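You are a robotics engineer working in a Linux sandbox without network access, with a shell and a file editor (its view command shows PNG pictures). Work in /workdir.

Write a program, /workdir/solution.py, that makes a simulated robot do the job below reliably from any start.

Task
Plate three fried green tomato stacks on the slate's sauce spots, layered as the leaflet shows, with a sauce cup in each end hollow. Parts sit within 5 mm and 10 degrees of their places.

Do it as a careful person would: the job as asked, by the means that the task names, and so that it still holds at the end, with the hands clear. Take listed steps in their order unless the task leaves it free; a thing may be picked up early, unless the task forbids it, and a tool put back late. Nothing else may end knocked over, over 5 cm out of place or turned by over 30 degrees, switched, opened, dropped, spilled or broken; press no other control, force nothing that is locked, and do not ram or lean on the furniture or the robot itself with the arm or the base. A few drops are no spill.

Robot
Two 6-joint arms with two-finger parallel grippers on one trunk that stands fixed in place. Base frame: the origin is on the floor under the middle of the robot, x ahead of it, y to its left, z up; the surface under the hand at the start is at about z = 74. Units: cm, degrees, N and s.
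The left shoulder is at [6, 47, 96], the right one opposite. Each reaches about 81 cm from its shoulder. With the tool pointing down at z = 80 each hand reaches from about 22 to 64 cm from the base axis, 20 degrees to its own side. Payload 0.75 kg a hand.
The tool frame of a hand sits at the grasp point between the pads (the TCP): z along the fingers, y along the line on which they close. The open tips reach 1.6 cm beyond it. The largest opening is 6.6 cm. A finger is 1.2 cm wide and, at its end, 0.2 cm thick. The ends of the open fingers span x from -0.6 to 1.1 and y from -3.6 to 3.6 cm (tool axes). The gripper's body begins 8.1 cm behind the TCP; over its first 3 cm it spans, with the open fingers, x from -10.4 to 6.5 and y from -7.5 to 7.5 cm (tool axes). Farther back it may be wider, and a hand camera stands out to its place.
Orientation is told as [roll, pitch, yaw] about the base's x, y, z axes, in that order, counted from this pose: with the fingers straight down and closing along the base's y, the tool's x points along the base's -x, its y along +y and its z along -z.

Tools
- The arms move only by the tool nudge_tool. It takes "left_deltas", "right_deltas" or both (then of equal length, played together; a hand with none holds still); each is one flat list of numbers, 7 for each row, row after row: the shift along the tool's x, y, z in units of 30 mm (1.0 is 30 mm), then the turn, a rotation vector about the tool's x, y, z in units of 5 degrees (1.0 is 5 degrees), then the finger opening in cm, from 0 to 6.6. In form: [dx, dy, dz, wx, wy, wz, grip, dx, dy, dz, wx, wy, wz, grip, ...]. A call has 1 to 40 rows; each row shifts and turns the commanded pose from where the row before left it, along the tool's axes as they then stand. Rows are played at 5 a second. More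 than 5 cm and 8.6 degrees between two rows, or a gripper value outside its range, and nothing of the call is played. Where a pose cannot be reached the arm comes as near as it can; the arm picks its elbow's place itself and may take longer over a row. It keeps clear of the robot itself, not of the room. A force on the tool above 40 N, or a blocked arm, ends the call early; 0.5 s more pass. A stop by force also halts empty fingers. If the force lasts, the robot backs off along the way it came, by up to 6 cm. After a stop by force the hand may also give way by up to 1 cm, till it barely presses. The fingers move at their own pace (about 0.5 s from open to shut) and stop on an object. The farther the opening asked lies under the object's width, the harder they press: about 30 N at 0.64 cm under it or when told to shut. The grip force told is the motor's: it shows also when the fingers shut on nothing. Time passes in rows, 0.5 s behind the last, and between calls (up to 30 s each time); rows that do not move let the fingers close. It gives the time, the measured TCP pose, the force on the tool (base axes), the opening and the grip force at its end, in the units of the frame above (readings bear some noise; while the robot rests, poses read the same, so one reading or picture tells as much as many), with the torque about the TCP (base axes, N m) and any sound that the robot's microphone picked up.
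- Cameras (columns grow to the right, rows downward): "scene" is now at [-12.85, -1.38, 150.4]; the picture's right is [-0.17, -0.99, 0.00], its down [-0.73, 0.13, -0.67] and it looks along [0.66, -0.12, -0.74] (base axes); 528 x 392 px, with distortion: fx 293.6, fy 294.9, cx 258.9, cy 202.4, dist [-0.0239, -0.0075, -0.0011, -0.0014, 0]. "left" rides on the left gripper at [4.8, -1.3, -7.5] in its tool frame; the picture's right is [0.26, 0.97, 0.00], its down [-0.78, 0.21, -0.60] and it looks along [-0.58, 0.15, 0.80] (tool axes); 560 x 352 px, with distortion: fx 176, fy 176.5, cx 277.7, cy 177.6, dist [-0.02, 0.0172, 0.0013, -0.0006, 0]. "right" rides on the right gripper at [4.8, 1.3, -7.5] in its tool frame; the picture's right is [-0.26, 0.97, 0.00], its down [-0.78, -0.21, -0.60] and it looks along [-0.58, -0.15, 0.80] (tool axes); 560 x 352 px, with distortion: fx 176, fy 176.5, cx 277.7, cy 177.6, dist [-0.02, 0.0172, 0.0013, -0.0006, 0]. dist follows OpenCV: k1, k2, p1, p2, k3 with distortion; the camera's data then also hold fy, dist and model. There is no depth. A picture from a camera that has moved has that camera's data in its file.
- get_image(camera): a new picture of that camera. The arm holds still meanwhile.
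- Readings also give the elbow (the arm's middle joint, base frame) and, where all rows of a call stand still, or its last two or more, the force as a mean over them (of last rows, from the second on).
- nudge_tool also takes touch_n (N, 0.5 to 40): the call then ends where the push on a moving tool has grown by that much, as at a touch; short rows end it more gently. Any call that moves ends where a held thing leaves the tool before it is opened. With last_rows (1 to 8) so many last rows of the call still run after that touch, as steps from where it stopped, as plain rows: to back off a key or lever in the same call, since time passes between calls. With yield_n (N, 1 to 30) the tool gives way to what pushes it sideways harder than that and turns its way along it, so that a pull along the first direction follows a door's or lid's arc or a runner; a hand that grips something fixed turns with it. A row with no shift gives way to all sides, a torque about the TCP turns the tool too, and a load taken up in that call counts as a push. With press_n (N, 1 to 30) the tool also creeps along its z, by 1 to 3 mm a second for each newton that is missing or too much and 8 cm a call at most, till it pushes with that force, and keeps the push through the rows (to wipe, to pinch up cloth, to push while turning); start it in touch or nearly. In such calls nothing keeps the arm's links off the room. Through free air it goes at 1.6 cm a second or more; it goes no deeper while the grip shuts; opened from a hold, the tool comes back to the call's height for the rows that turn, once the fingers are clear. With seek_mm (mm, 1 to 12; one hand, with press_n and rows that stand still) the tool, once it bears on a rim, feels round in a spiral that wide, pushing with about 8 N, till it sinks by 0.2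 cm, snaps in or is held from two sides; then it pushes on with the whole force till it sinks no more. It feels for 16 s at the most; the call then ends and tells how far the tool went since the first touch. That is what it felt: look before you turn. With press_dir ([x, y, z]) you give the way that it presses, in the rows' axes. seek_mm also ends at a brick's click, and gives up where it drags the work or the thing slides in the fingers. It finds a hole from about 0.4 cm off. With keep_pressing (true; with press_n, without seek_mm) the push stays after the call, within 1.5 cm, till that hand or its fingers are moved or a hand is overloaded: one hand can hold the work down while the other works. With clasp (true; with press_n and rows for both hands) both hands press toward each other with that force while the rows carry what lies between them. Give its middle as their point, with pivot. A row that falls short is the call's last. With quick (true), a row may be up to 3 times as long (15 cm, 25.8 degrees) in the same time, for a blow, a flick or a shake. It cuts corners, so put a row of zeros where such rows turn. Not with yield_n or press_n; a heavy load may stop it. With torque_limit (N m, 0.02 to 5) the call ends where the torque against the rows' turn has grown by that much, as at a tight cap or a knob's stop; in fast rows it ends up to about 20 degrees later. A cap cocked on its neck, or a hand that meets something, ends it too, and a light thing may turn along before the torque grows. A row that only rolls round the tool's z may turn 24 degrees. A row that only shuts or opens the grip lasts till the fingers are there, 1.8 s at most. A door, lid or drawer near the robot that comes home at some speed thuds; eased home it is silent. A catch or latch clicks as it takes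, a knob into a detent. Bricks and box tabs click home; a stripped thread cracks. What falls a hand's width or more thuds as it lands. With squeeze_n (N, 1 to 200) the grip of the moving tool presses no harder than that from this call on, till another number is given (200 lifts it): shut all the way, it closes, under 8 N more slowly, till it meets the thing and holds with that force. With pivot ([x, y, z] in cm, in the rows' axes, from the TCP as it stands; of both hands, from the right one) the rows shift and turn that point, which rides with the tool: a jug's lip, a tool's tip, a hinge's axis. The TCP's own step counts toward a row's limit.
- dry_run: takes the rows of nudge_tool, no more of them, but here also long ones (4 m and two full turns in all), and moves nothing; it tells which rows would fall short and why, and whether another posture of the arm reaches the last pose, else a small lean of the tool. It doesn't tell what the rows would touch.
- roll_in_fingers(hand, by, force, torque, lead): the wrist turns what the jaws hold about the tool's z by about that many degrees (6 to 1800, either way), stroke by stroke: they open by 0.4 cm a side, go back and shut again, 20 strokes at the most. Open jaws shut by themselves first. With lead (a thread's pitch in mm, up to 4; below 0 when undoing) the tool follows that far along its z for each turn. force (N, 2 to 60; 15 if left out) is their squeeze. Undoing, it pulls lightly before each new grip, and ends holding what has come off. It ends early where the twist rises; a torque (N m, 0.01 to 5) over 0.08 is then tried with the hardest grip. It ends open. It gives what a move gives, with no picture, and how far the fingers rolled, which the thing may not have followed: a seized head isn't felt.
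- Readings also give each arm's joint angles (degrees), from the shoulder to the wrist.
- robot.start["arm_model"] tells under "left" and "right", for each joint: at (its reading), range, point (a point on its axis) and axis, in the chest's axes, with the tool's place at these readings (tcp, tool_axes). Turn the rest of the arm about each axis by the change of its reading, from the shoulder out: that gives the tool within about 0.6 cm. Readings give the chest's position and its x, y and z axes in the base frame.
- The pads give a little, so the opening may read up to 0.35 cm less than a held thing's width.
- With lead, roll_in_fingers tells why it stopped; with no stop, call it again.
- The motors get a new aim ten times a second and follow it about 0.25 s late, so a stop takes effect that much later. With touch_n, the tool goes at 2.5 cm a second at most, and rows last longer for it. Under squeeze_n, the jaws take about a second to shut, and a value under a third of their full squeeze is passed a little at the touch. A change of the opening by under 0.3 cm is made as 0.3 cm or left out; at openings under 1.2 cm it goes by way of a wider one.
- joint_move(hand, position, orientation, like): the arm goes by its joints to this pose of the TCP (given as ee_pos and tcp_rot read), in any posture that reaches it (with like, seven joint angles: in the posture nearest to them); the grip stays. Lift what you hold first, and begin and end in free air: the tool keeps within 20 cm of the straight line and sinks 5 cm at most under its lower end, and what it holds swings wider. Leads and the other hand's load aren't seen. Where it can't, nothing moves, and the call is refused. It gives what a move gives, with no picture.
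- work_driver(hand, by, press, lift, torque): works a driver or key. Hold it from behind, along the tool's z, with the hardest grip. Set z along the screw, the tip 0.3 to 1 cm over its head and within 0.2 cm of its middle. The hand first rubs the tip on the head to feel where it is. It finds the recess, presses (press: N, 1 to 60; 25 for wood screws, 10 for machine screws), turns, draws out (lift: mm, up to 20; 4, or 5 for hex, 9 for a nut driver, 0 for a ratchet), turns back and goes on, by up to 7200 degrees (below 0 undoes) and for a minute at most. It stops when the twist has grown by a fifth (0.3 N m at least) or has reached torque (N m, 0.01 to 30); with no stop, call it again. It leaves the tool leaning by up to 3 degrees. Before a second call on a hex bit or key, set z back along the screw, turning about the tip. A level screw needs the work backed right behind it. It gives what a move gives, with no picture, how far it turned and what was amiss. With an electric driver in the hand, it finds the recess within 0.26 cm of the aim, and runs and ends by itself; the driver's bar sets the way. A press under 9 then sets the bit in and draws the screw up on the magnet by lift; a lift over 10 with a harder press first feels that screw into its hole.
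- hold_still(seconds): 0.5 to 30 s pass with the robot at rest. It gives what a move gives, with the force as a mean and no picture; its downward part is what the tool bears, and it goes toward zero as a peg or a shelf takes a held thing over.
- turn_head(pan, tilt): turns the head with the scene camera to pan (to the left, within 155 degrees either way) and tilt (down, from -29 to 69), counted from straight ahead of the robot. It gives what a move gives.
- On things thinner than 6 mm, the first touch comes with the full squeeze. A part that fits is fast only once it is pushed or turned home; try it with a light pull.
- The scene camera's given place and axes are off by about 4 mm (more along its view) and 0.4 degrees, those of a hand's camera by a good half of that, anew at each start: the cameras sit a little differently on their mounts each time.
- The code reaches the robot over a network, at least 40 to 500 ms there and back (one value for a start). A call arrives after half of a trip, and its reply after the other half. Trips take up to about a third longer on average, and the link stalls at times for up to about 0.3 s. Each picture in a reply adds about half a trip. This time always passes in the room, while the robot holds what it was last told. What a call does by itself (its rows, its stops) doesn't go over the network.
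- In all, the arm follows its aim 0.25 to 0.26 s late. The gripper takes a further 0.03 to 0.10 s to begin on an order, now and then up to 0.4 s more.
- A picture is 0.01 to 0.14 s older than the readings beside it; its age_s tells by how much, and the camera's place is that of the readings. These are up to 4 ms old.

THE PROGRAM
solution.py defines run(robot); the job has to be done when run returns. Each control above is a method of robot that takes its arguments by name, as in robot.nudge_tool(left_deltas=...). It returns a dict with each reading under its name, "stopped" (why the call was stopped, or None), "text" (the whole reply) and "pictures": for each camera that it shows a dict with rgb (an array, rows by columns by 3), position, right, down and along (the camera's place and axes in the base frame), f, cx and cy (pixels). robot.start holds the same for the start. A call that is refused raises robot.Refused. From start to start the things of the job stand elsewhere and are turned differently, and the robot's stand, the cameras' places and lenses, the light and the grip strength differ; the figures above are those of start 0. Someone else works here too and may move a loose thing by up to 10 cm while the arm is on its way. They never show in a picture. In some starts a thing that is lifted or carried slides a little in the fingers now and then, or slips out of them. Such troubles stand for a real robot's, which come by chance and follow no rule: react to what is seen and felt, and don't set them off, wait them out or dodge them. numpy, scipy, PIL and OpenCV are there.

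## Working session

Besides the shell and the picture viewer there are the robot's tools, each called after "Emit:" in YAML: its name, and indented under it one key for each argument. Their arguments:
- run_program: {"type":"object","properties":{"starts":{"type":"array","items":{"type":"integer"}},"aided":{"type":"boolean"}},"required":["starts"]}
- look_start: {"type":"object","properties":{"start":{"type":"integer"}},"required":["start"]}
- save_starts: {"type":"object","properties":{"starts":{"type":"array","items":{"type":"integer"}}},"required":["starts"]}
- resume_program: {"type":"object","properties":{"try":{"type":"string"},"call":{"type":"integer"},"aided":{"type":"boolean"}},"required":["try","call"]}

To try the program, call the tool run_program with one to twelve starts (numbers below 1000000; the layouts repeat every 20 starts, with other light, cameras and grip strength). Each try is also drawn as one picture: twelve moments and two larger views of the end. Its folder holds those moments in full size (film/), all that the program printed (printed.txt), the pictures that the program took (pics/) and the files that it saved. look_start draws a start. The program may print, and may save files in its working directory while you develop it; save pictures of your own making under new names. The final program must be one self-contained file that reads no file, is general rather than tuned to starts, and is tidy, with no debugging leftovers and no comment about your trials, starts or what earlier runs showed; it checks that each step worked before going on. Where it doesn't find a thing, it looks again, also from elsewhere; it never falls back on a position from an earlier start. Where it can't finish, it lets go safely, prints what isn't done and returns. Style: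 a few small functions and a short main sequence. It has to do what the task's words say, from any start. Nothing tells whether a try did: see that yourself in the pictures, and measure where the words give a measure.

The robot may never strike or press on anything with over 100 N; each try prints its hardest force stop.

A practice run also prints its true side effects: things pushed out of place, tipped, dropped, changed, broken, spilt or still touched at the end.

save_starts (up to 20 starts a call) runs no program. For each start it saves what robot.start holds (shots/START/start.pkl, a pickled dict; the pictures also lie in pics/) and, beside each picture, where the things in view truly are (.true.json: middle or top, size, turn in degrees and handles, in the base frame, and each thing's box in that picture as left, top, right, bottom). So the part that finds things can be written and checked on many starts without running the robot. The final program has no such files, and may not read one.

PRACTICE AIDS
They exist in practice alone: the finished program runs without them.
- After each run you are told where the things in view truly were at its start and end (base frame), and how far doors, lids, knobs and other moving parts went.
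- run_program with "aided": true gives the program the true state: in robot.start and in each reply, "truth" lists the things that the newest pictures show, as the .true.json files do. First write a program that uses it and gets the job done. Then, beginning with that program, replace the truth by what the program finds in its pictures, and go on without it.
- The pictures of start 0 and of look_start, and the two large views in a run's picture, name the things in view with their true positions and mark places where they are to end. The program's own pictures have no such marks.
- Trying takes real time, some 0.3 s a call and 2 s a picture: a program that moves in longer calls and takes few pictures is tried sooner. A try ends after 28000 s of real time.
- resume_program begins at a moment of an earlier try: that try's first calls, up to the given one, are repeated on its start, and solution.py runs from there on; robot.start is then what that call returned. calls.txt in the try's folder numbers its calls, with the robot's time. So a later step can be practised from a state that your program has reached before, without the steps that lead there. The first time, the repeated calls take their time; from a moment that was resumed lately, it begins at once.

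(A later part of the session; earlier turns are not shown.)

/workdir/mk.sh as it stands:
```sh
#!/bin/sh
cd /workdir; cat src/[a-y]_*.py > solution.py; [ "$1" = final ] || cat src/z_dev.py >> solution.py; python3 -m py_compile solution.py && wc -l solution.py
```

```bash
cd /workdir && cp solution.py /tmp/solution_dev.py && ./mk.sh final && wc solution.py && sed -n 1,420p solution.py
```

```text
1247 solution.py
 1247  7887 61404 solution.py
"""Plate three fried green tomato stacks and two sauce cups on the slate.

The head camera maps the table; the hand cameras guide each grip and each placing by fitting the
known outlines of the parts and of the slate. Lengths are in cm, in the robot's base frame.
"""
from collections import namedtuple
from contextlib import suppress
from copy import copy
from itertools import product
from operator import itemgetter

import cv2
import numpy as np
from scipy import ndimage
from scipy.optimize import linear_sum_assignment
from scipy.spatial import cKDTree
from scipy.spatial.transform import Rotation

ORIGIN, UP = np.zeros(3), np.array([0.0, 0.0, 1.0])
TABLE = 74.0
SHOULDERS = {"left": np.array([6, 47.0, 96]), "right": np.array([6, -47.0, 96])}

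# ---------------------------------------------------------------- the things of the job

# foot: radius at the base. core: radius of a ring that shows on the top. tips: how far over the base
# the fingertips grip. squeeze: N; the touch passes it, so it is least for what dents most easily.
Kind = namedtuple("Kind", "name radius height foot core tips squeeze colour")
FRIED = Kind("fried tomato", 2.77, 1.36, 2.71, 0, 0.3, 2, "fried")
MOZZARELLA = Kind("mozzarella", 2.46, 1.1, 2.45, 0, 0.25, 2, "white")
HAM = Kind("ham", 2.56, 1.1, 2.48, 0, 0.25, 2, "ham")
TOMATO = Kind("red tomato", 2.67, 1.1, 2.59, 0, 0.25, 1, "red")
PIMENTO = Kind("pimento cheese", 2.46, 1.08, 2.35, 0, 0.25, 2, "orange")
PICKLE = Kind("pickle", 1.55, 1.0, 1.49, 1.21, 0.22, 1, "pickle")
CHERRY = Kind("cherry tomato half", 1.43, 1.69, 1.38, 0, 0.12, 2, "yellow")
PINK_CUP = Kind("pink sauce cup", 2.82, 3.3, 2.42, 2.53, 1.4, 5, "pink")
WHITE_CUP = Kind("white sauce cup", 2.82, 3.3, 2.42, 2.53, 1.4, 5, "white")
CUPS = (PINK_CUP, WHITE_CUP)
SAUCE_DEPTH = 0.3

# The leaflet's steps. Places are counted along the slate from its herb end: 0 and 4 are the
# hollows, 1 to 3 the sauce spots.
RECIPE = [
    {1: FRIED, 2: FRIED, 3: FRIED},
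    {1: MOZZARELLA, 2: HAM, 3: MOZZARELLA},
    {1: TOMATO, 2: PIMENTO, 3: TOMATO},
    {1: FRIED, 2: FRIED, 3: FRIED},
    {1: PICKLE, 2: CHERRY, 3: PICKLE},
    {0: PINK_CUP, 4: WHITE_CUP},
]

# The slate, in its own frame: x along it, away from the herbs, z up from the table.
SLATE_HALF = np.array([22.0, 6.8])
SLATE_TOP = 1.5
PLACES = np.array([[-17.8, 0, 1.15], [-9.5, 0, 1.56], [0, 0, 1.56], [9.5, 0, 1.56], [17.8, 0, 1.15]])
HOLLOW_RADIUS = 2.6
HERBS = np.array([-16.5, -5.0, SLATE_TOP])
TRAY_FLOOR, TRAY_RIM = 0.37, 1.5

# Colours as logarithms of red/green, blue/green and green, each less that of the table's wood.
TINTS = {
    "wood": (0, 0, 0), "blue": (-0.58, 0.68, -0.23), "teal": (-0.69, 0.45, 0.26),
    "slate": (-0.29, 0.49, -0.62), "spot": (0.03, 0.1, 0.24), "herb": (-0.77, -0.11, -0.04),
    "fried": (0.03, -0.27, 0.01), "white": (-0.29, 0.42, 0.52), "ham": (0.13, 0.44, 0.08),
    "red": (0.8, 0.16, -0.7), "orange": (0.24, -0.25, 0.04), "pickle": (-0.36, -0.21, 0.25),
    "yellow": (-0.08, -0.55, 0.28), "pink": (0.09, 0.23, 0.17),
}
SHADE = 0.78  # A part under a hand gets this share of the light that the table round it gets.
GLOSSY = ("red", "orange", "pickle", "yellow")


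class Setback(Exception):
    """A step did not work out; the job goes on from a fresh look at the table."""


# ---------------------------------------------------------------- geometry

class Pose(namedtuple("Pose", "p R")):
    """A position and a rotation matrix."""

    def __matmul__(self, other):
        return Pose(self.apply(other.p), self.R @ other.R)

    def apply(self, points):
        return points @ self.R.T + self.p

    def inverse(self):
        return Pose(-self.p @ self.R, self.R.T)

    def shifted(self, by):
        return Pose(self.p + by, self.R)


def norm(v):
    return np.linalg.norm(v, axis=-1)


def unit(v):
    return v / (norm(v)[..., None] + 1e-12)


def turn(vector):
    return Rotation.from_rotvec(vector).as_matrix()


def turn_vector(R):
    return Rotation.from_matrix(R).as_rotvec()


def about(axis, degrees):
    return turn(np.eye(3)[axis] * np.radians(degrees))


def swing(start, end):
    """The least rotation that takes one direction to another."""
    cross = np.cross(start, end)
    return turn(unit(cross) * np.arctan2(norm(cross), start @ end))


def upright(base, yaw=0):
    return Pose(np.array(base, float), about(2, yaw))


def turned(pose, pivot, vector):
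    """A pose turned about a point, both given in its own frame."""
    return pose @ Pose(pivot, turn(vector)) @ upright(-pivot)


def tilt_of(pose):
    return np.degrees(np.arccos(min(pose.R[2, 2], 1)))


def mismatch(goal, pose, point):
    """The shift of a point and the turn that take a pose to the goal."""
    return np.r_[goal.apply(point) - pose.apply(point), turn_vector(goal.R @ pose.R.T)]


def circle(count):
    angle = np.linspace(0, 2 * np.pi, count, endpoint=False)
    return np.c_[np.cos(angle), np.sin(angle), np.zeros(count)]


def lattice(spans, step):
    """All points of a grid that reaches so far to either side along each axis."""
    ticks = [np.arange(-round(span / step), round(span / step) + 1) * step for span in spans]
    return np.stack(np.meshgrid(*ticks), -1).reshape(-1, len(spans))


# ---------------------------------------------------------------- outlines in pictures

def sample(image, pixels):
    flat = pixels.reshape(-1, 2).astype(np.float32)
    padded = np.resize(flat, (len(flat) // 1024 + 1, 1024, 2))
    values = cv2.remap(image, padded, None, cv2.INTER_LINEAR, borderMode=cv2.BORDER_REPLICATE)
    return values.reshape(-1, *image.shape[2:])[:len(flat)].reshape(pixels.shape[:-1] + image.shape[2:])


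def camera_pose(picture):
    axes = np.array([picture["right"], picture["down"], picture["along"]], float).T
    return Pose(np.array(picture["position"], float), Rotation.from_matrix(axes).as_matrix())


class View:
    """A picture, the pose of its camera, and a mask of the pixels that may be used."""

    def __init__(self, picture, camera):
        self.picture, self.camera, self.wood = picture, camera, None
        self.rgb = np.asarray(picture["rgb"], np.float32)
        self.lab = cv2.cvtColor(self.rgb / 255, cv2.COLOR_RGB2Lab)
        self.clear = np.pad(np.ones(np.array(self.rgb.shape[:2]) - 8, np.float32), 4)
        self.slopes = {}

    def within(self, frame):
        """The same view, for points that are given in another frame."""
        view = copy(self)
        view.camera = frame.inverse() @ self.camera
        return view

    def unshaded(self):
        """The same view, with edges that go by hue far more than by brightness."""
        view, hue = copy(self), self.rgb / (self.rgb.sum(-1, keepdims=True) + 30)
        view.lab, view.slopes = np.dstack([0.2 * self.lab[..., 0], 200 * hue]), {}
        return view

    def project(self, points):
        lens, local = self.picture, self.camera.inverse().apply(points)
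        x, y = np.moveaxis(local[..., :2] / np.maximum(local[..., 2:], 0.1), -1, 0)
        k1, k2, p1, p2, k3 = lens["dist"]
        r = np.minimum(x * x + y * y, 4)
        radial = 1 + r * (k1 + r * (k2 + r * k3))
        return np.stack([lens["cx"] + lens["f"] * (x * radial + 2 * p1 * x * y + p2 * (r + 2 * x * x)),
                         lens["cy"] + lens["fy"] * (y * radial + p1 * (r + 2 * y * y) + 2 * p2 * x * y)], -1)

    def cover(self, points):
        """Take the convex body with these corners out of the usable pixels."""
        hull = cv2.convexHull(np.int32(np.clip(self.project(points), -3000, 3000).round()))
        cv2.fillConvexPoly(self.clear, hull, 0)
        cv2.polylines(self.clear, [hull], True, 0, 7)

    def normals(self, points, tangents):
        pixels = self.project(points)
        along = unit(self.project(points + 0.01 * tangents) - pixels)
        return pixels, along[:, ::-1] * [1, -1]

    def slope(self, pixels, normals, blur):
        """The change of colour per pixel along the normals."""
        if blur not in self.slopes:
            soft = cv2.GaussianBlur(self.lab, (0, 0), blur)
            self.slopes[blur] = [cv2.Sobel(soft, cv2.CV_32F, x, 1 - x, ksize=1) / 2 for x in (1, 0)]
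        across, down = self.slopes[blur]
        return sample(across, pixels) * normals[..., :1] + sample(down, pixels) * normals[..., 1:]

    def contrast(self, points, tangents, shifts, blur):
        """For each shift, how well the shifted outline lies on edges of the picture (0 to 1)."""
        normals = self.normals(points, tangents)[1]
        pixels = self.project(points + shifts[:, None])
        edge, clear = norm(self.slope(pixels, normals, blur)) * blur, sample(self.clear, pixels)
        least = 0.8 * clear.sum(1).max() + 1
        return (edge / (edge + 3) * clear).sum(1) / np.maximum(clear.sum(1), least)

    def edges(self, points, tangents, reach):
        """For each point: pixels to the edge beside it, its strength, pixels per cm of a shift."""
        pixels, normals = self.normals(points, tangents)
        steps = np.arange(-reach - 0.5, reach + 0.6, 0.5)
        rays, side = pixels[:, None] + normals[:, None] * steps[:, None], normals[:, None, ::-1] * [1, -1]
        edge = norm(sum(self.slope(rays + k * side, normals[:, None], 0.8) for k in range(-2, 3)) / 5)
        peaks = edge[:, 1:-1] * (edge[:, 1:-1] >= edge[:, 2:]) * (edge[:, 1:-1] > edge[:, :-2])
        best = (peaks * np.exp(-0.5 * (steps[1:-1] / reach) ** 2)).argmax(1) + 1
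        before, top, after = (edge[np.arange(len(best)), best + k] for k in (-1, 0, 1))
        found = peaks.max(1) > 0
        miss = steps[best] + found * 0.25 * (before - after) / np.minimum(before - 2 * top + after, -1e-6)
        usable = found * (sample(self.clear, pixels + normals * miss[:, None]) > 0.99)
        gain = [((self.project(points + 1e-3 * e) - pixels) * normals).sum(1) / 1e-3 for e in np.eye(3)]
        return miss, usable * np.clip((top - 0.7) / 4, 0, 1), np.stack(gain, 1)


def search(view, shape, pose, shifts, blur, count=1):
    """The few best of these shifts of a shape along its own axes, each with its score."""
    view, best = view.within(pose), []
    points, tangents, weights = shape(view.camera.p)
    scores = view.contrast(points[weights > 0.5], tangents[weights > 0.5], shifts, blur)
    while len(best) < count and scores.max() >= 0:
        best.append((scores.max(), shifts[scores.argmax()]))
        scores[norm(shifts - best[-1][1]) < 0.4] = -1
    return best


def fit(view, shape, guess, pivot, spread, reaches, start=(0, 0, 0, 0, 0, 0)):
    """Shift and turn a shape about a pivot till its outline lies on the picture's edges.

    spread tells how far the guess may be off along its own axes: three shifts, three turns in degrees.
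    Returns the pose and the share of the visible outline that the picture bears out.
    """
    view, change = view.within(guess), np.array(start, float)
    stiffness = 1 / np.r_[spread[:3], np.radians(spread[3:])] ** 2
    for reach in reaches:
        pose = turned(upright(change[:3]), pivot, change[3:])
        points, tangents, weights = shape(pose.inverse().apply(view.camera.p))
        points = pose.apply(points)
        miss, strength, gain = view.edges(points, tangents @ pose.R.T, reach)
        trust = 0.4 * weights * strength / (1 + (miss / (0.35 * reach)) ** 2)
        J = np.c_[gain, np.cross(points - pivot - change[:3], gain)]
        change += np.linalg.solve(J.T * trust @ J + np.diag(stiffness), J.T @ (trust * miss) - stiffness * change)
    visible = weights * sample(view.clear, view.project(points))
    support = visible @ (np.minimum(3 * strength, 1) * (abs(miss) < 1.2)) / max(visible.sum(), 15)
    return turned(guess @ upright(change[:3]), pivot, change[3:]), support


def part_shape(kind, squash=1.0):
    """A round part's outline as seen from an eye: points, tangents and weights in its own frame.

    Fingers squash a soft part along its y.
    """
    out, stretch = circle(48), np.array([1, squash, 1])
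    tangents = unit(np.cross(UP, out) * stretch)

    def outline(eye):
        rounding = kind.radius if kind is CHERRY else 0
        rim = out * (kind.radius - rounding) + UP * (kind.height - rounding)
        sight, foot = eye / stretch - rim, out * kind.foot + 0.05 * UP
        facing = (sight * out).sum(1) / sight[:, 2]
        if rounding:
            dome = rim + rounding * unit(out - UP * facing[:, None])
            return np.where(facing[:, None] > 0, foot, dome) * stretch, tangents, np.ones(len(out))
        low = (facing > 0.15 + (kind.radius - kind.foot) / kind.height) & (kind not in CUPS)
        inner, core = (np.arange(len(out)) % 2 == 0) & (kind.core > 0), out * kind.core + UP * kind.height
        rings = [(rim, slice(None)), (foot, low), (core, inner),
                 (core - SAUCE_DEPTH * UP, inner & (facing < 0) & (kind in CUPS))]
        points = np.vstack([ring[seen] for ring, seen in rings])
        return points * stretch, np.vstack([tangents[seen] for _, seen in rings]), np.ones(len(points))
    return outline


def part_corners(kind):
    ring = circle(24) * (kind.radius + 0.1)
    return np.vstack([ring, ring + UP * kind.height])


def slate_shape(tops):
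    """The slate's sides, hollows and sauce spots, less what piles of these heights hide."""
    out, angle = circle(60), np.linspace(0, 2 * np.pi, 60, endpoint=False)
    spot = out * (3.71 + 0.143 * np.cos(4 * angle) - 0.072 * np.cos(10 * angle))[:, None]
    spot_tangents, hollow = unit(np.roll(spot, -1, 0) - np.roll(spot, 1, 0)), HOLLOW_RADIUS * circle(30)

    def outline(eye):
        lines = [(spot + PLACES[k], spot_tangents, 1) for k in (1, 2, 3)]
        lines += [(hollow + [PLACES[k, 0], 0, SLATE_TOP], np.cross(UP, unit(hollow)), 0.3) for k in (0, 4)]
        for axis, sign in product((0, 1), (1, -1)):
            along, across = np.eye(3)[axis], np.eye(3)[1 - axis] * sign
            steps = np.arange(0.6 - SLATE_HALF[axis], SLATE_HALF[axis] - 0.5, 0.8)[:, None]
            side, tangents = steps * along + across * SLATE_HALF[1 - axis], np.tile(along, (len(steps), 1))
            faces_eye = eye @ across > SLATE_HALF[1 - axis] + 2
            lines += [(side + UP * SLATE_TOP, tangents, 0.2 if faces_eye else 1), (side, tangents, 1.0 * faces_eye)]
        points, tangents = (np.vstack([line[k] for line in lines]) for k in (0, 1))
        weights = np.concatenate([np.full(len(line[0]), float(line[2])) for line in lines])
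        sight = (eye - points)[:, :2] / (eye - points)[:, 2:]
        for place, top in zip(PLACES, tops):
            if top > place[2]:
                gap = (place - points)[:, :2]
                rise = np.clip((gap * sight).sum(1) / (sight * sight).sum(1), 0, top + 0.2 - points[:, 2])
                weights[norm(gap - rise[:, None] * sight) < 3.15] = 0
        weights[norm((points - HERBS) / [5.5, 2.2, 9]) < 1] *= 0.3
        return points, tangents, weights
    return outline


# Edges of the finger at +y as (x, distance outward from the opening, z) in the tool frame,
# each with the number of points taken on it.
FINGER_EDGES = [((0.90, 0.41, 1.22), (1.64, 1.91, -2.36), 14), ((0.67, 0.01, 1.63), (0.22, 0.0, 1.60), 4),
                ((-0.41, 0.07, 0.85), (-2.19, 0.56, -4.14), 16), ((1.50, 0.78, -5.55), (0.42, 0.76, -5.57), 6)]
FINGER_CORNERS = np.array([[-0.05, 0, 1.6], [0.9, 0, 1.6], [0.8, 0.2, 1.7], [1.75, 2.15, -2.9], [2.6, 0.6, -5.2],
                           [2.6, 2.6, -5.2], [-2.6, 0.6, -5.3], [-2.6, 2.6, -5.3], [2.0, 0.7, -5.8]])


def both_fingers(points, opening):
    return [(points + [0, opening / 2, 0]) * [1, side, 1] for side in (1, -1)]


def finger_shape(opening):
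    line = np.vstack([np.linspace(*edge) for edge in FINGER_EDGES])
    way = np.vstack([np.tile(np.subtract(end, start), (count, 1)) for start, end, count in FINGER_EDGES])
    points, tangents = np.vstack(both_fingers(line, opening)), unit(np.vstack(both_fingers(way, 0)))
    return lambda eye: (points, tangents, np.ones(len(points)))


def fit_mount(picture, mount, opening):
    """The hand camera's true pose in the tool frame, from where it sees the fingers."""
    view, shape, tool = View(picture, mount), finger_shape(opening), upright(ORIGIN)
    shift = search(view, shape, tool, lattice((0.8, 0.8, 0.8), 0.08), 1.5)[0][1]
    tool, support = fit(view, shape, tool, mount.p, (0.3, 0.3, 0.3, 0.2, 0.2, 0.2), (4, 3, 2, 2), np.r_[shift, 0, 0, 0])
    return tool.inverse() @ mount, support


# ---------------------------------------------------------------- the map of the table

CELL = 0.4
PART_LEVEL = TABLE + 1.1
GRID = np.stack(np.meshgrid(np.arange(20, 76, CELL), np.arange(-78, 76, CELL), [0.0], indexing="ij"), -1)[:, :, 0]
Part = namedtuple("Part", "kind pose")


def cell_of(point):
    index = np.round((point[..., :2] - GRID[0, 0, :2]) / CELL).astype(int)
    return tuple(np.moveaxis(np.clip(index, 0, np.array(GRID.shape[:2]) - 1), -1, 0))


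def from_above(view, image, z):
    return sample(image, view.project(GRID + z * UP))


def tint(rgb):
    red, green, blue = np.moveaxis(np.log(rgb + 1), -1, 0)
    return np.stack([red - green, blue - green, green], -1)


def wood_colour(rgb):
    """The colour of the table's wood, which most of these pixels show."""
    rgb = rgb[(rgb[..., 0] > rgb[..., 1]) & (rgb[..., 1] > 1.1 * rgb[..., 2])]
    wood = np.median(rgb, 0)
    for _ in range(3):
        wood = np.median(rgb[norm((tint(rgb) - tint(wood)) * [1, 1, 0.4]) < 0.15], 0)
    return wood


def colour_gaps(rgb, wood):
    """For each colour of TINTS, how far each pixel is from it, allowing for sheen and overexposure."""
    colours = {name: wood * np.exp(level + np.array([red, 0, blue])) for name, (red, blue, level) in TINTS.items()}
    seen, gaps = tint(rgb), {}
    for name, sheen in [*product(TINTS, [0]), *product(GLOSSY, (-0.15, 0.2))]:
        colour = colours[name] + sheen * (colours["white"] - colours[name])
        glare = max(colour.max() - 240, 0) / 380
        expected = tint(np.minimum(colour + glare * np.maximum(255 - colour, 0), 250))
        width = np.array([0.07, 0.09, 0.22]) * (2.2 if name == "red" else 1)
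        gaps[name] = np.minimum(np.log1p((((seen - expected) / width) ** 2).sum(-1) / 8), gaps.get(name, np.inf))
    return gaps


def colour_shares(rgb, wood, leeway):
    """For each colour of TINTS, how well each pixel matches it, compared with its best match (0 to 1)."""
    gaps = colour_gaps(rgb, wood)
    best = np.min(list(gaps.values()), 0).clip(max=leeway)
    return {name: np.float32(np.exp(5.5 * (best - gap))) for name, gap in gaps.items()}


def ring_scores(lab, radii):
    """For each radius, how clearly a round outline surrounds each cell of the map."""
    slope = np.stack(np.gradient(cv2.GaussianBlur(lab, (0, 0), 0.5), axis=(0, 1)), -1)
    scores = dict.fromkeys(radii, 0)
    for x, y, _ in circle(24)[:12]:
        across, along = (norm(slope[..., 0] * a + slope[..., 1] * b) for a, b in ((x, y), (-y, x)))
        edge = np.float32((across - along) / (across + 1)).clip(-0.3)
        for radius, side in product(radii, (1, -1)):
            shift = np.c_[np.eye(2), side * radius / CELL * np.array([y, x])]
            scores[radius] += cv2.warpAffine(edge, shift, edge.shape[::-1]) / 24
    return scores


def slate_gap(points):
    """How far points in the slate's frame lie beyond its outline."""
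    return (abs(points[..., :2]) - SLATE_HALF).max(-1)
```

```bash
cd /workdir && sed -n 420,830p solution.py
```

```text
def slate_scores(dark, yaw):
    """For each cell, how much darker the map is within a slate that lies there than round it."""
    gap = slate_gap(CELL * (np.moveaxis(np.indices((125, 125, 1)), 0, -1)[:, :, 0] - [62, 62, 0]) @ about(2, yaw))
    inside, around = gap < -0.3, (gap > 0.4) & (gap < 1.4)
    kernel = np.float32(inside / inside.sum() - around / around.sum())
    return cv2.filter2D(dark, -1, kernel, borderType=cv2.BORDER_REPLICATE)


def filled(corners):
    return cv2.fillConvexPoly(np.zeros(GRID.shape[:2], np.uint8), np.int32(np.round(corners)), 1) > 0


def distance_from(points):
    """For each cell of the map, how far the nearest of these points is."""
    elsewhere = np.ones(GRID.shape[:2], bool)
    elsewhere[cell_of(np.array(points))] = False
    return CELL * ndimage.distance_transform_edt(elsewhere)


def big_patches(mask, area):
    labels, count = ndimage.label(mask)
    return [labels == k for k in range(1, count + 1) if (labels == k).sum() * CELL ** 2 > area]


class Table:
    """What lies where: the slate and its piles, the loose parts, and the height of all the rest."""

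    def __init__(self, robot):
        self.robot = robot
        self.slate = None
        self.piles = [[] for _ in PLACES]
        self.floor = self.relief = np.full(GRID.shape[:2], TABLE)
        self.bare = self.inset = np.zeros(GRID.shape[:2], bool)
        self.loose = []
        self.last_seen = {}
        self.lost = None
        self.relays, self.failed_grips, self.empty_spots = [], [], []

    def tops(self):
        return PLACES[:, 2] + [sum(kind.height for kind in pile) for pile in self.piles]

    def seat(self, place):
        """Where the next part's base belongs at a place of the slate."""
        return self.slate.apply(np.r_[PLACES[place, :2], self.tops()[place]])

    def steps_left(self):
        """For each step of the leaflet, the places and kinds that are still to be done."""
        return [[(place, kind) for place, kind in step.items()
                 if len(self.piles[place]) <= sum(place in earlier for earlier in RECIPE[:layer])]
                for layer, step in enumerate(RECIPE)]

    def missing(self):
        return sum(self.steps_left(), [])

    def look(self):
        picture = self.robot.get_image(camera="scene")["pictures"]["scene"]
        view = View(picture, camera_pose(picture))
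        top = from_above(view, view.rgb, TABLE)
        wood = wood_colour(top[15:100, 50:-50])
        shares = colour_shares(view.rgb, wood, 1.7)
        self.find_slate(view, shares)
        self.map_floors(view, shares)
        self.map_surroundings(tint(top) - tint(wood))
        self.find_parts(view, wood)

    def find_slate(self, view, shares):
        dark = from_above(view, shares["slate"], TABLE + 1)
        scores = np.array([slate_scores(dark, yaw) for yaw in range(0, 180, 4)])
        green = cv2.blur(from_above(view, shares["herb"], TABLE + 2), (5, 5))
        herbs_near = ndimage.maximum_filter(green, round(42 / CELL))
        step, row, column = np.unravel_index(np.argmax(scores + 0.3 * herbs_near), scores.shape)
        ways = [upright(GRID[row, column] + TABLE * UP, 4 * step + half_turn) for half_turn in (0, 180)]
        bed = HERBS + lattice((4, 1, 0), 0.5)
        slate = max(ways, key=lambda way: sample(shares["herb"], view.project(way.apply(bed))).mean())
        spread = (1, 1, 1e-3, 1e-3, 1e-3, 3)
        slate, support = fit(view, slate_shape(self.tops()), slate, ORIGIN, spread, (5, 4, 3, 2, 2))
        if scores.max() < 0.3 or support < 0.4:
            raise Setback("the slate is not in sight")
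        if self.slate is None or norm(slate.apply(PLACES) - self.slate.apply(PLACES)).max() > 0.6:
            self.slate = slate

    def map_floors(self, view, shares):
        """The height of the table, the trays and the slate, without and with the trays' rims."""
        self.floor, rims = np.full(GRID.shape[:2], TABLE), np.zeros(GRID.shape[:2], bool)
        for colour in ("blue", "teal"):
            mask = from_above(view, shares[colour], TABLE + 1) > 0.7
            for patch in big_patches(ndimage.binary_closing(mask), 100):
                tray = filled(cv2.boxPoints(cv2.minAreaRect(np.float32(np.argwhere(patch)[:, ::-1]))))
                self.floor[tray] = TABLE + TRAY_FLOOR
                rims |= tray & ~ndimage.binary_erosion(tray, iterations=2)
                for kind in {kind for _, kind in self.missing() if (kind in (FRIED, *CUPS)) == (colour == "blue")}:
                    self.last_seen.setdefault(kind, GRID[tray])
        self.floor[slate_gap(self.slate.inverse().apply(GRID)) < 0] = TABLE + SLATE_TOP
        self.relief = np.where(rims, TABLE + TRAY_RIM, self.floor)

    def map_surroundings(self, tints):
        """Mark the bare wood and the table's front edge; give heights to the leaning leaflet and other things."""
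        self.bare = (tints[..., 0] - tints[..., 1] > -0.36) & (tints[..., 2] > -0.6) & (self.floor == TABLE)
        other = ~self.bare & ~ndimage.binary_dilation(self.floor > TABLE, iterations=3)
        behind = (GRID[..., 0] > self.slate.p[0] + 16) & (abs(GRID[..., 1] - self.slate.p[1]) < 15)
        for patch in big_patches(ndimage.binary_opening(other, iterations=3), 60):
            if (patch & behind).any():
                patch = filled(cv2.convexHull(np.int32(np.argwhere(patch)[:, ::-1])))
                self.relief[patch] = TABLE + 3 * CELL * np.cumsum(patch, 0)[patch]
            else:
                self.relief[patch] = TABLE + 1.5
            self.bare &= ~patch
        self.inset = CELL * np.cumsum(self.bare | (self.floor > TABLE), 0)
        self.relief[self.inset == 0] = TABLE

    def part_scores(self, view, wood, kinds):
        """For each kind, how well its outline and its colour fit at each cell of the map."""
        for place, top in zip(PLACES, self.tops()):
            if top > place[2]:
                ring = self.slate.apply(place + 2.2 * circle(16))
                view.cover(np.vstack([ring, ring + (top - place[2]) * UP]))
        free = (from_above(view, view.clear, PART_LEVEL) > 0.5) & (self.relief < TABLE + 2)
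        free &= (distance_from(self.slate.apply(PLACES)) > 2.5) & (self.inset > 0)
        free &= np.any([norm((GRID - shoulder)[..., :2]) < 68 for shoulder in SHOULDERS.values()], 0)
        rings = ring_scores(from_above(view, view.lab, PART_LEVEL), {kind.radius for kind in kinds})
        top = from_above(view, view.rgb, PART_LEVEL)
        gaps = colour_gaps(cv2.blur(top, (3, 3)), wood)
        darkest = ndimage.minimum_filter(top[..., :2].sum(-1), 9) / wood[:2].sum()
        gaps["pickle"] += 3 * np.maximum(darkest - 0.6, 0)  # In bright light only its dark skin tells it from yellow.
        scores = {kind: free * (rings[kind.radius] - 0.2 * gaps[kind.colour]) for kind in kinds}
        for kind, pose in self.empty_spots:
            if kind in kinds:
                scores[kind][norm((GRID - pose.p)[..., :2]) < 4] -= 0.3
        return scores

    def find_parts(self, view, wood):
        """Match the parts still to be placed with the round things in view, rather near where they last were."""
        wanted, self.loose = [kind for _, kind in self.missing()], []
        scores = self.part_scores(view, wood, set(wanted))
        best = np.max(list(scores.values()), 0)
        peaks = (best > 0.25) & (best == ndimage.maximum_filter(best, 11))
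        fits = np.array([ndimage.maximum_filter(scores[kind], 5)[peaks] for kind in wanted])
        remote = np.array([distance_from(self.last_seen.get(kind, [self.slate.p]))[peaks] for kind in wanted])
        for row, column in zip(*linear_sum_assignment((fits > 0.25) * (0.3 + fits - 0.01 * remote.clip(max=25)), True)):
            if fits[row, column] > 0.25:
                kind, floor, point = wanted[row], self.floor[peaks][column], GRID[peaks][column] + PART_LEVEL * UP
                sight = point - view.camera.p
                base = point + (floor + 0.75 * kind.height - PART_LEVEL) * sight / sight[2] - 0.75 * kind.height * UP
                shift = search(view, part_shape(kind), upright(base), lattice((0.8, 0.8, 0), 0.1), 0.8)[0][1]
                self.loose.append(Part(kind, upright(base + shift)))
        for kind in set(wanted):
            found = [part.pose.p for part in self.loose if part.kind is kind]
            if len(found) == wanted.count(kind):
                self.last_seen[kind] = found

    def heights(self, without=()):
        """The height of everything on the table but some of the loose parts."""
        heights = self.relief.copy()
        columns = [(part.pose.p, part.kind.radius, part.kind.height) for part in self.loose
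                   if not any(part is other for other in without)]
        columns += [(self.seat(place) - layer * UP, kind.radius, 0) for place, pile in enumerate(self.piles)
                    for kind, layer in zip(pile[::-1], np.cumsum([0] + [kind.height for kind in pile[::-1]]))]
        for base, radius, height in columns:
            under = norm((GRID - base)[..., :2]) < radius
            heights[under] = np.maximum(heights[under], base[2] + height)
        return heights


# ---------------------------------------------------------------- the arms

UPPER_ARM, FOREARM, HAND = 30.594, 30.0, 19.97
REACH, BODY_FRONT = 57.5, 19.5
HAND_BULGES = np.array([[5.5, 0, -12.3], [5.5, 0, -6], [1, 0, 0], *product([1.2], (-7.5, 7.5), (-4, -12))])
FINGERS_DOWN = np.diag([-1.0, 1.0, -1.0])
FLANGE = np.array([[0, 0, 1.0], [0, 1, 0], [-1, 0, 0]])
WIDEST = 6.6
STROKE = 0.317  # Under a squeeze limit the fingers close in such strokes, at times one or two too many.
ERROR_SPREAD = np.array([1, 1, 1, 2, 2, 2, 0.5, 0.5, 0.2])


def blend(start, end, share):
    return Pose(start.p + share * (end.p - start.p), turn(share * turn_vector(end.R @ start.R.T)) @ start.R)


def between(start, end, step, degrees=7.5):
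    """Even steps from one pose to another, the first left out."""
    gap = mismatch(end, start, ORIGIN)
    count = int(max(norm(gap[:3]) / step, np.degrees(norm(gap[3:])) / degrees)) + 1
    return [blend(start, end, share) for share in np.arange(1, count + 1) / count]


class Arm:
    """One arm, steered joint by joint so that the joints' friction can be allowed for.

    The readings are off by errors of the joints' zeros and by a shift, which the hand camera finds.
    """

    def __init__(self, robot, name):
        self.robot, self.name, self.shoulder = robot, name, SHOULDERS[name]
        self.errors, self.doubt = np.zeros(9), np.diag(ERROR_SPREAD ** 2)
        self.friction = np.array([[0.17, 0.88, 0.4, 0.25, 0.4, 0.35], [-0.13, -0.35, -0.3, -0.25, -0.4, -0.35]])
        self.grip, self.load, self.command, self.mount, self.wood = WIDEST, None, None, None, None
        reading = self.note(robot.start)
        self.told_mount = reading.inverse() @ camera_pose(robot.start["pictures"][name])

    def note(self, reply):
        R = Rotation.from_euler("xyz", reply[self.name + "_tcp_rot"], degrees=True).as_matrix()
        reading = Pose(np.array(reply[self.name + "_ee_pos"], float), R @ FINGERS_DOWN)
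        self.angles = self.joints(reading)[0]
        self.opening, self.posture = reply[self.name + "_width"], reply[self.name + "_joint angles"]
        return reading

    def tool(self, angles):
        """The pose that is read at these joint angles."""
        upper = about(2, angles[0]) @ about(1, angles[1])
        fore = upper @ about(1, angles[2])
        hand = fore @ Rotation.from_euler("XYX", angles[3:], degrees=True).as_matrix()
        return Pose(self.shoulder + UPPER_ARM * upper[:, 0] + FOREARM * fore[:, 0] + HAND * hand[:, 0], hand @ FLANGE)

    def joints(self, reading):
        """The joint angles at which a pose is read, and the wrist's distance from the shoulder."""
        wrist = reading.p - HAND * reading.R[:, 2] - self.shoulder
        span = norm(wrist)
        bend = np.arccos(np.clip((span ** 2 - UPPER_ARM ** 2 - FOREARM ** 2) / (2 * UPPER_ARM * FOREARM), -1, 1))
        waist = np.arctan2(wrist[1], wrist[0])
        lift = -np.arcsin(wrist[2] / span) - np.arctan2(FOREARM * np.sin(bend), UPPER_ARM + FOREARM * np.cos(bend))
        M = Rotation.from_euler("ZY", [waist, lift + bend]).as_matrix().T @ reading.R @ FLANGE.T
        return np.degrees([waist, lift, bend, np.arctan2(M[1, 0], -M[2, 0]), np.arccos(np.clip(M[0, 0], -1, 1)),
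                           np.arctan2(M[0, 1], M[0, 2])]), span

    @property
    def pose(self):
        """The hand's true pose."""
        return self.tool(self.angles + self.errors[:6]).shifted(self.errors[6:])

    def solve(self, pose):
        return self.joints(pose.shifted(-self.errors[6:]))[0] - self.errors[:6]

    def jacobian(self, point):
        """How a point of the tool shifts and the tool turns with a degree of each joint."""
        angles = self.angles + self.errors[:6]
        return 10 * np.array([mismatch(self.tool(angles + 0.1 * e), self.tool(angles), point) for e in np.eye(6)]).T

    def correct(self, pose):
        """Bring the errors into line with a sighted pose of the hand (a Kalman step)."""
        self.doubt += np.diag(0.15 * ERROR_SPREAD) ** 2
        J = np.c_[self.jacobian(ORIGIN), np.eye(6, 3)]
        gain = self.doubt @ J.T @ np.linalg.inv(J @ self.doubt @ J.T + np.diag([1e-5] * 3 + [1e-6] * 3))
        self.doubt -= gain @ J @ self.doubt
        for _ in range(2):
            self.errors += gain @ mismatch(pose, self.pose, ORIGIN)

    def strain(self, pose):
        """A cost for a pose: it grows toward full stretch, the robot's body and a straight or rolled wrist."""
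        angles, span = self.joints(pose)
        room = min(REACH - span, pose.apply(HAND_BULGES)[:, 0].min() - BODY_FRONT)
        awkward = (angles[3] / 70) ** 2 + (angles[5] / 130) ** 4 + (max(35 - angles[4], 0) / 12) ** 2
        return awkward + max(1 - room, 0) ** 2 if room > -1.5 else np.inf

    def lag(self, angles):
        """Degrees by which each joint rests beyond its command, after turning back and after turning forward."""
        upper, fore = np.cos(np.radians([angles[1], angles[1] + angles[2]]))
        return self.friction + np.outer([1, 0.35], [0, 1.8 * upper + 0.75 * fore, 0.5 * fore, 0, 0, 0])

    def jump(self, pose):
        """Go to a pose by the joints, after which the commanded pose is known again."""
        target = self.solve(pose)
        command = target - np.choose(target > self.angles, self.lag(target))
        aim, self.command = self.tool(command), None
        angles = Rotation.from_matrix(aim.R @ FINGERS_DOWN).as_euler("xyz", degrees=True)
        self.note(self.robot.joint_move(hand=self.name, position=aim.p.tolist(), orientation=angles.tolist(),
                                        like=list(self.posture)))
        self.command = command

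    def play(self, commands, **options):
        """Run through these joint commands."""
        rows, at = [], self.tool(self.command)
        for command in commands:
            for pose in between(at, self.tool(command), 4.8, 8.4):
                step, at = at.inverse() @ pose, pose
                rows.append([*step.p / 3, *np.degrees(turn_vector(step.R)) / 5, self.grip])
        self.command = None
        for first in range(0, len(rows), 40):
            options[self.name + "_deltas"] = np.ravel(rows[first:first + 40]).tolist()
            reply = self.robot.nudge_tool(**options)
            self.note(reply)
            if reply["stopped"] or "out of reach" in reply["text"]:
                raise Setback(f"the {self.name} arm was stopped: {reply['stopped'] or 'out of reach'}")
        self.command = commands[-1]

    def drive(self, targets):
        """Take the joints through these angles, each command leading by the joint's lag.

        The last command lies midway between the lags, where friction holds the joints still.
        """
        angles, commands = self.angles, [self.command]
        way, run_up = np.zeros(6, int), np.zeros(6)
        for target in targets:
            moving = abs(target - angles) > 0.05
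            forward = np.where(moving, target > angles, way).astype(int)
            run_up = run_up * (forward == way) + moving * abs(target - angles)
            commands.append(np.where(moving, target - np.choose(forward, self.lag(target)), commands[-1]))
            way, angles = forward, np.where(moving, target, angles)
        self.play(commands[1:] + 3 * commands[-1:] + [angles - self.lag(angles).mean(0)])
        self.friction[way, range(6)] += 0.2 * (run_up > 0.5) * np.clip(self.angles - angles, -0.6, 0.6)

    def follow(self, poses):
        self.drive([self.solve(pose) for pose in poses])

    def go(self, pose, step=1.2):
        self.follow(between(self.pose, pose, step))

    def trim(self, goal, point, across, below, above, attempts=4):
        """Bring a point of the tool to where the goal pose has it, with the few joints that do it best."""
        weights = np.array([1, 1, 1, 3, 3, 1])
        for _ in range(attempts):
            miss = weights * mismatch(goal, self.pose, point)
            if norm(miss[:2]) < across and -above < miss[2] < below:
                break
            J, options = weights[:, None] * self.jacobian(point), []
            for used in map(np.array, list(product((0, 1), repeat=6))[1:]):
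                turns = np.linalg.lstsq(J * used, miss, rcond=None)[0] * used
                scatter = used * np.where(turns < 0, [0.2, 0.4, 0.25, 0.2, 0.2, 0.2], 0.2)
                options.append((norm(J @ turns - miss) ** 2 + norm(J[:3].T) ** 2 @ scatter ** 2, turns))
            self.drive([self.angles + min(options, key=itemgetter(0))[1]])

    def set_grip(self, opening, **options):
        self.grip = float(min(opening, WIDEST))
        self.play(2 * [self.command], **options)

    def look(self):
        """A picture from the hand camera, placed by the hand's true pose, with the fingers masked."""
        picture = self.robot.get_image(camera=self.name)["pictures"][self.name]
        self.angles = self.joints(camera_pose(picture) @ self.told_mount.inverse())[0]
        if self.mount is None:
            mount, support = fit_mount(picture, self.told_mount, self.opening)
            if support < 0.7:
                raise Setback(f"the {self.name} camera does not show its fingers clearly")
            self.mount = mount
        view = View(picture, self.pose @ self.mount)
        view.wood = self.wood
        for corners in both_fingers(np.vstack([FINGER_CORNERS, [[3, 9, -6], [-9, 9, -7]]]), self.opening):
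            view.cover(self.pose.apply(corners))
        return view


# ---------------------------------------------------------------- choosing grips and ways

LEANS = (0, 8, 14, 20, 25, 30, -10, -20)
YAWS = range(-85, 86, 5)
CLASH = 35  # From this cost on, the hand would run into something.
Move = namedtuple("Move", "cost arm part hold grip seat place")


def nominal_hold(kind, lean):
    """A gripped part's pose in the frame of the hand. The fingers lean along the part's x."""
    R = (about(1, -lean) @ FINGERS_DOWN).T
    up, point = R[:, 2], np.array([0.4, 0, 1.6 - 0.8 * kind.tips])
    return Pose(point - (kind.tips + max((point - FINGER_CORNERS[:2]) @ up)) * up, R)


def open_for(kind):
    return min(2 * kind.radius + 1.4, WIDEST)


def hand_points(opening):
    """Points on the fingers and on the gripper's body, and the gap that each should keep."""
    finger = np.array([(x, out, 1.6 - back) for back in (0, 0.8, 2, 3.5, 5)
                       for x in (0.9 + 0.19 * back, -0.37 * back) for out in (0, 0.2 + 0.43 * back)])
    body, camera = product((-10.4, -5, 1, 6.5), (-7.5, -3, 3, 7.5), [-8.1]), product([6.3], (-2.8, 0, 2.8), [-6])
    points = np.vstack([*both_fingers(finger, opening), *body, *camera])
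    return points, np.where(points[:, 2] > -5, 0.35, 0.7)


class Site:
    """A spot where a part is taken or set down, with the obstacles round it."""

    def __init__(self, table, part):
        self.part, self.heights, self.failed = part, table.heights([part]), table.failed_grips
        near = norm((GRID - part.pose.p)[..., :2]) < 18
        levels = part.pose.p[2] + part.kind.tips + 0.1 + np.arange(0, 15, 0.5)
        self.obstacles = cKDTree(np.vstack([GRID[near & (self.heights > z)] + z * UP for z in levels] + [ORIGIN]))

    def best_pose(self, arm, hold):
        """The cost of the best yaw for a hand with this hold, and the part's pose with that yaw."""
        points, gaps = hand_points(open_for(self.part.kind))
        options = [(np.inf, None)]
        for pose in (self.part.pose @ upright(ORIGIN, yaw) for yaw in YAWS):
            hand = pose @ hold.inverse()
            cost, placed = arm.strain(hand), hand.apply(points)
            if cost < np.inf:
                crowding = np.exp(-self.obstacles.query(placed, distance_upper_bound=4)[0] / gaps)
                cost += 15 * crowding.max() + 2 * crowding.sum()
                cost += 15 * max((self.heights[cell_of(placed)] - placed[:, 2]).max(), 0)
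            if cost < CLASH:
                tried = sum(norm(pose.p - grip.p) < 2 and pose.R[:, 1] @ grip.R[:, 1] > 0.95 for grip in self.failed)
                options.append((cost + 3 * tried, pose))
        return min(options, key=itemgetter(0))


def best_move(arm, sources, target, place):
    """The best way for one arm to take a part from one of the sources to the target."""
    moves = [Move(np.inf, arm, None, None, None, None, place)]
    for lean in LEANS:
        hold = nominal_hold(target.part.kind, lean)
        cost, seat = target.best_pose(arm, hold)
        for source in sources if cost < np.inf else ():
            more, grip = source.best_pose(arm, hold)
            moves.append(Move(cost + more + (lean / 20) ** 2, arm, source.part, hold, grip, seat, place))
    return min(moves, key=itemgetter(0))


def free_spots(table, part, arms):
    """A few spots of bare table with room for a part, best within reach of these arms first."""
```

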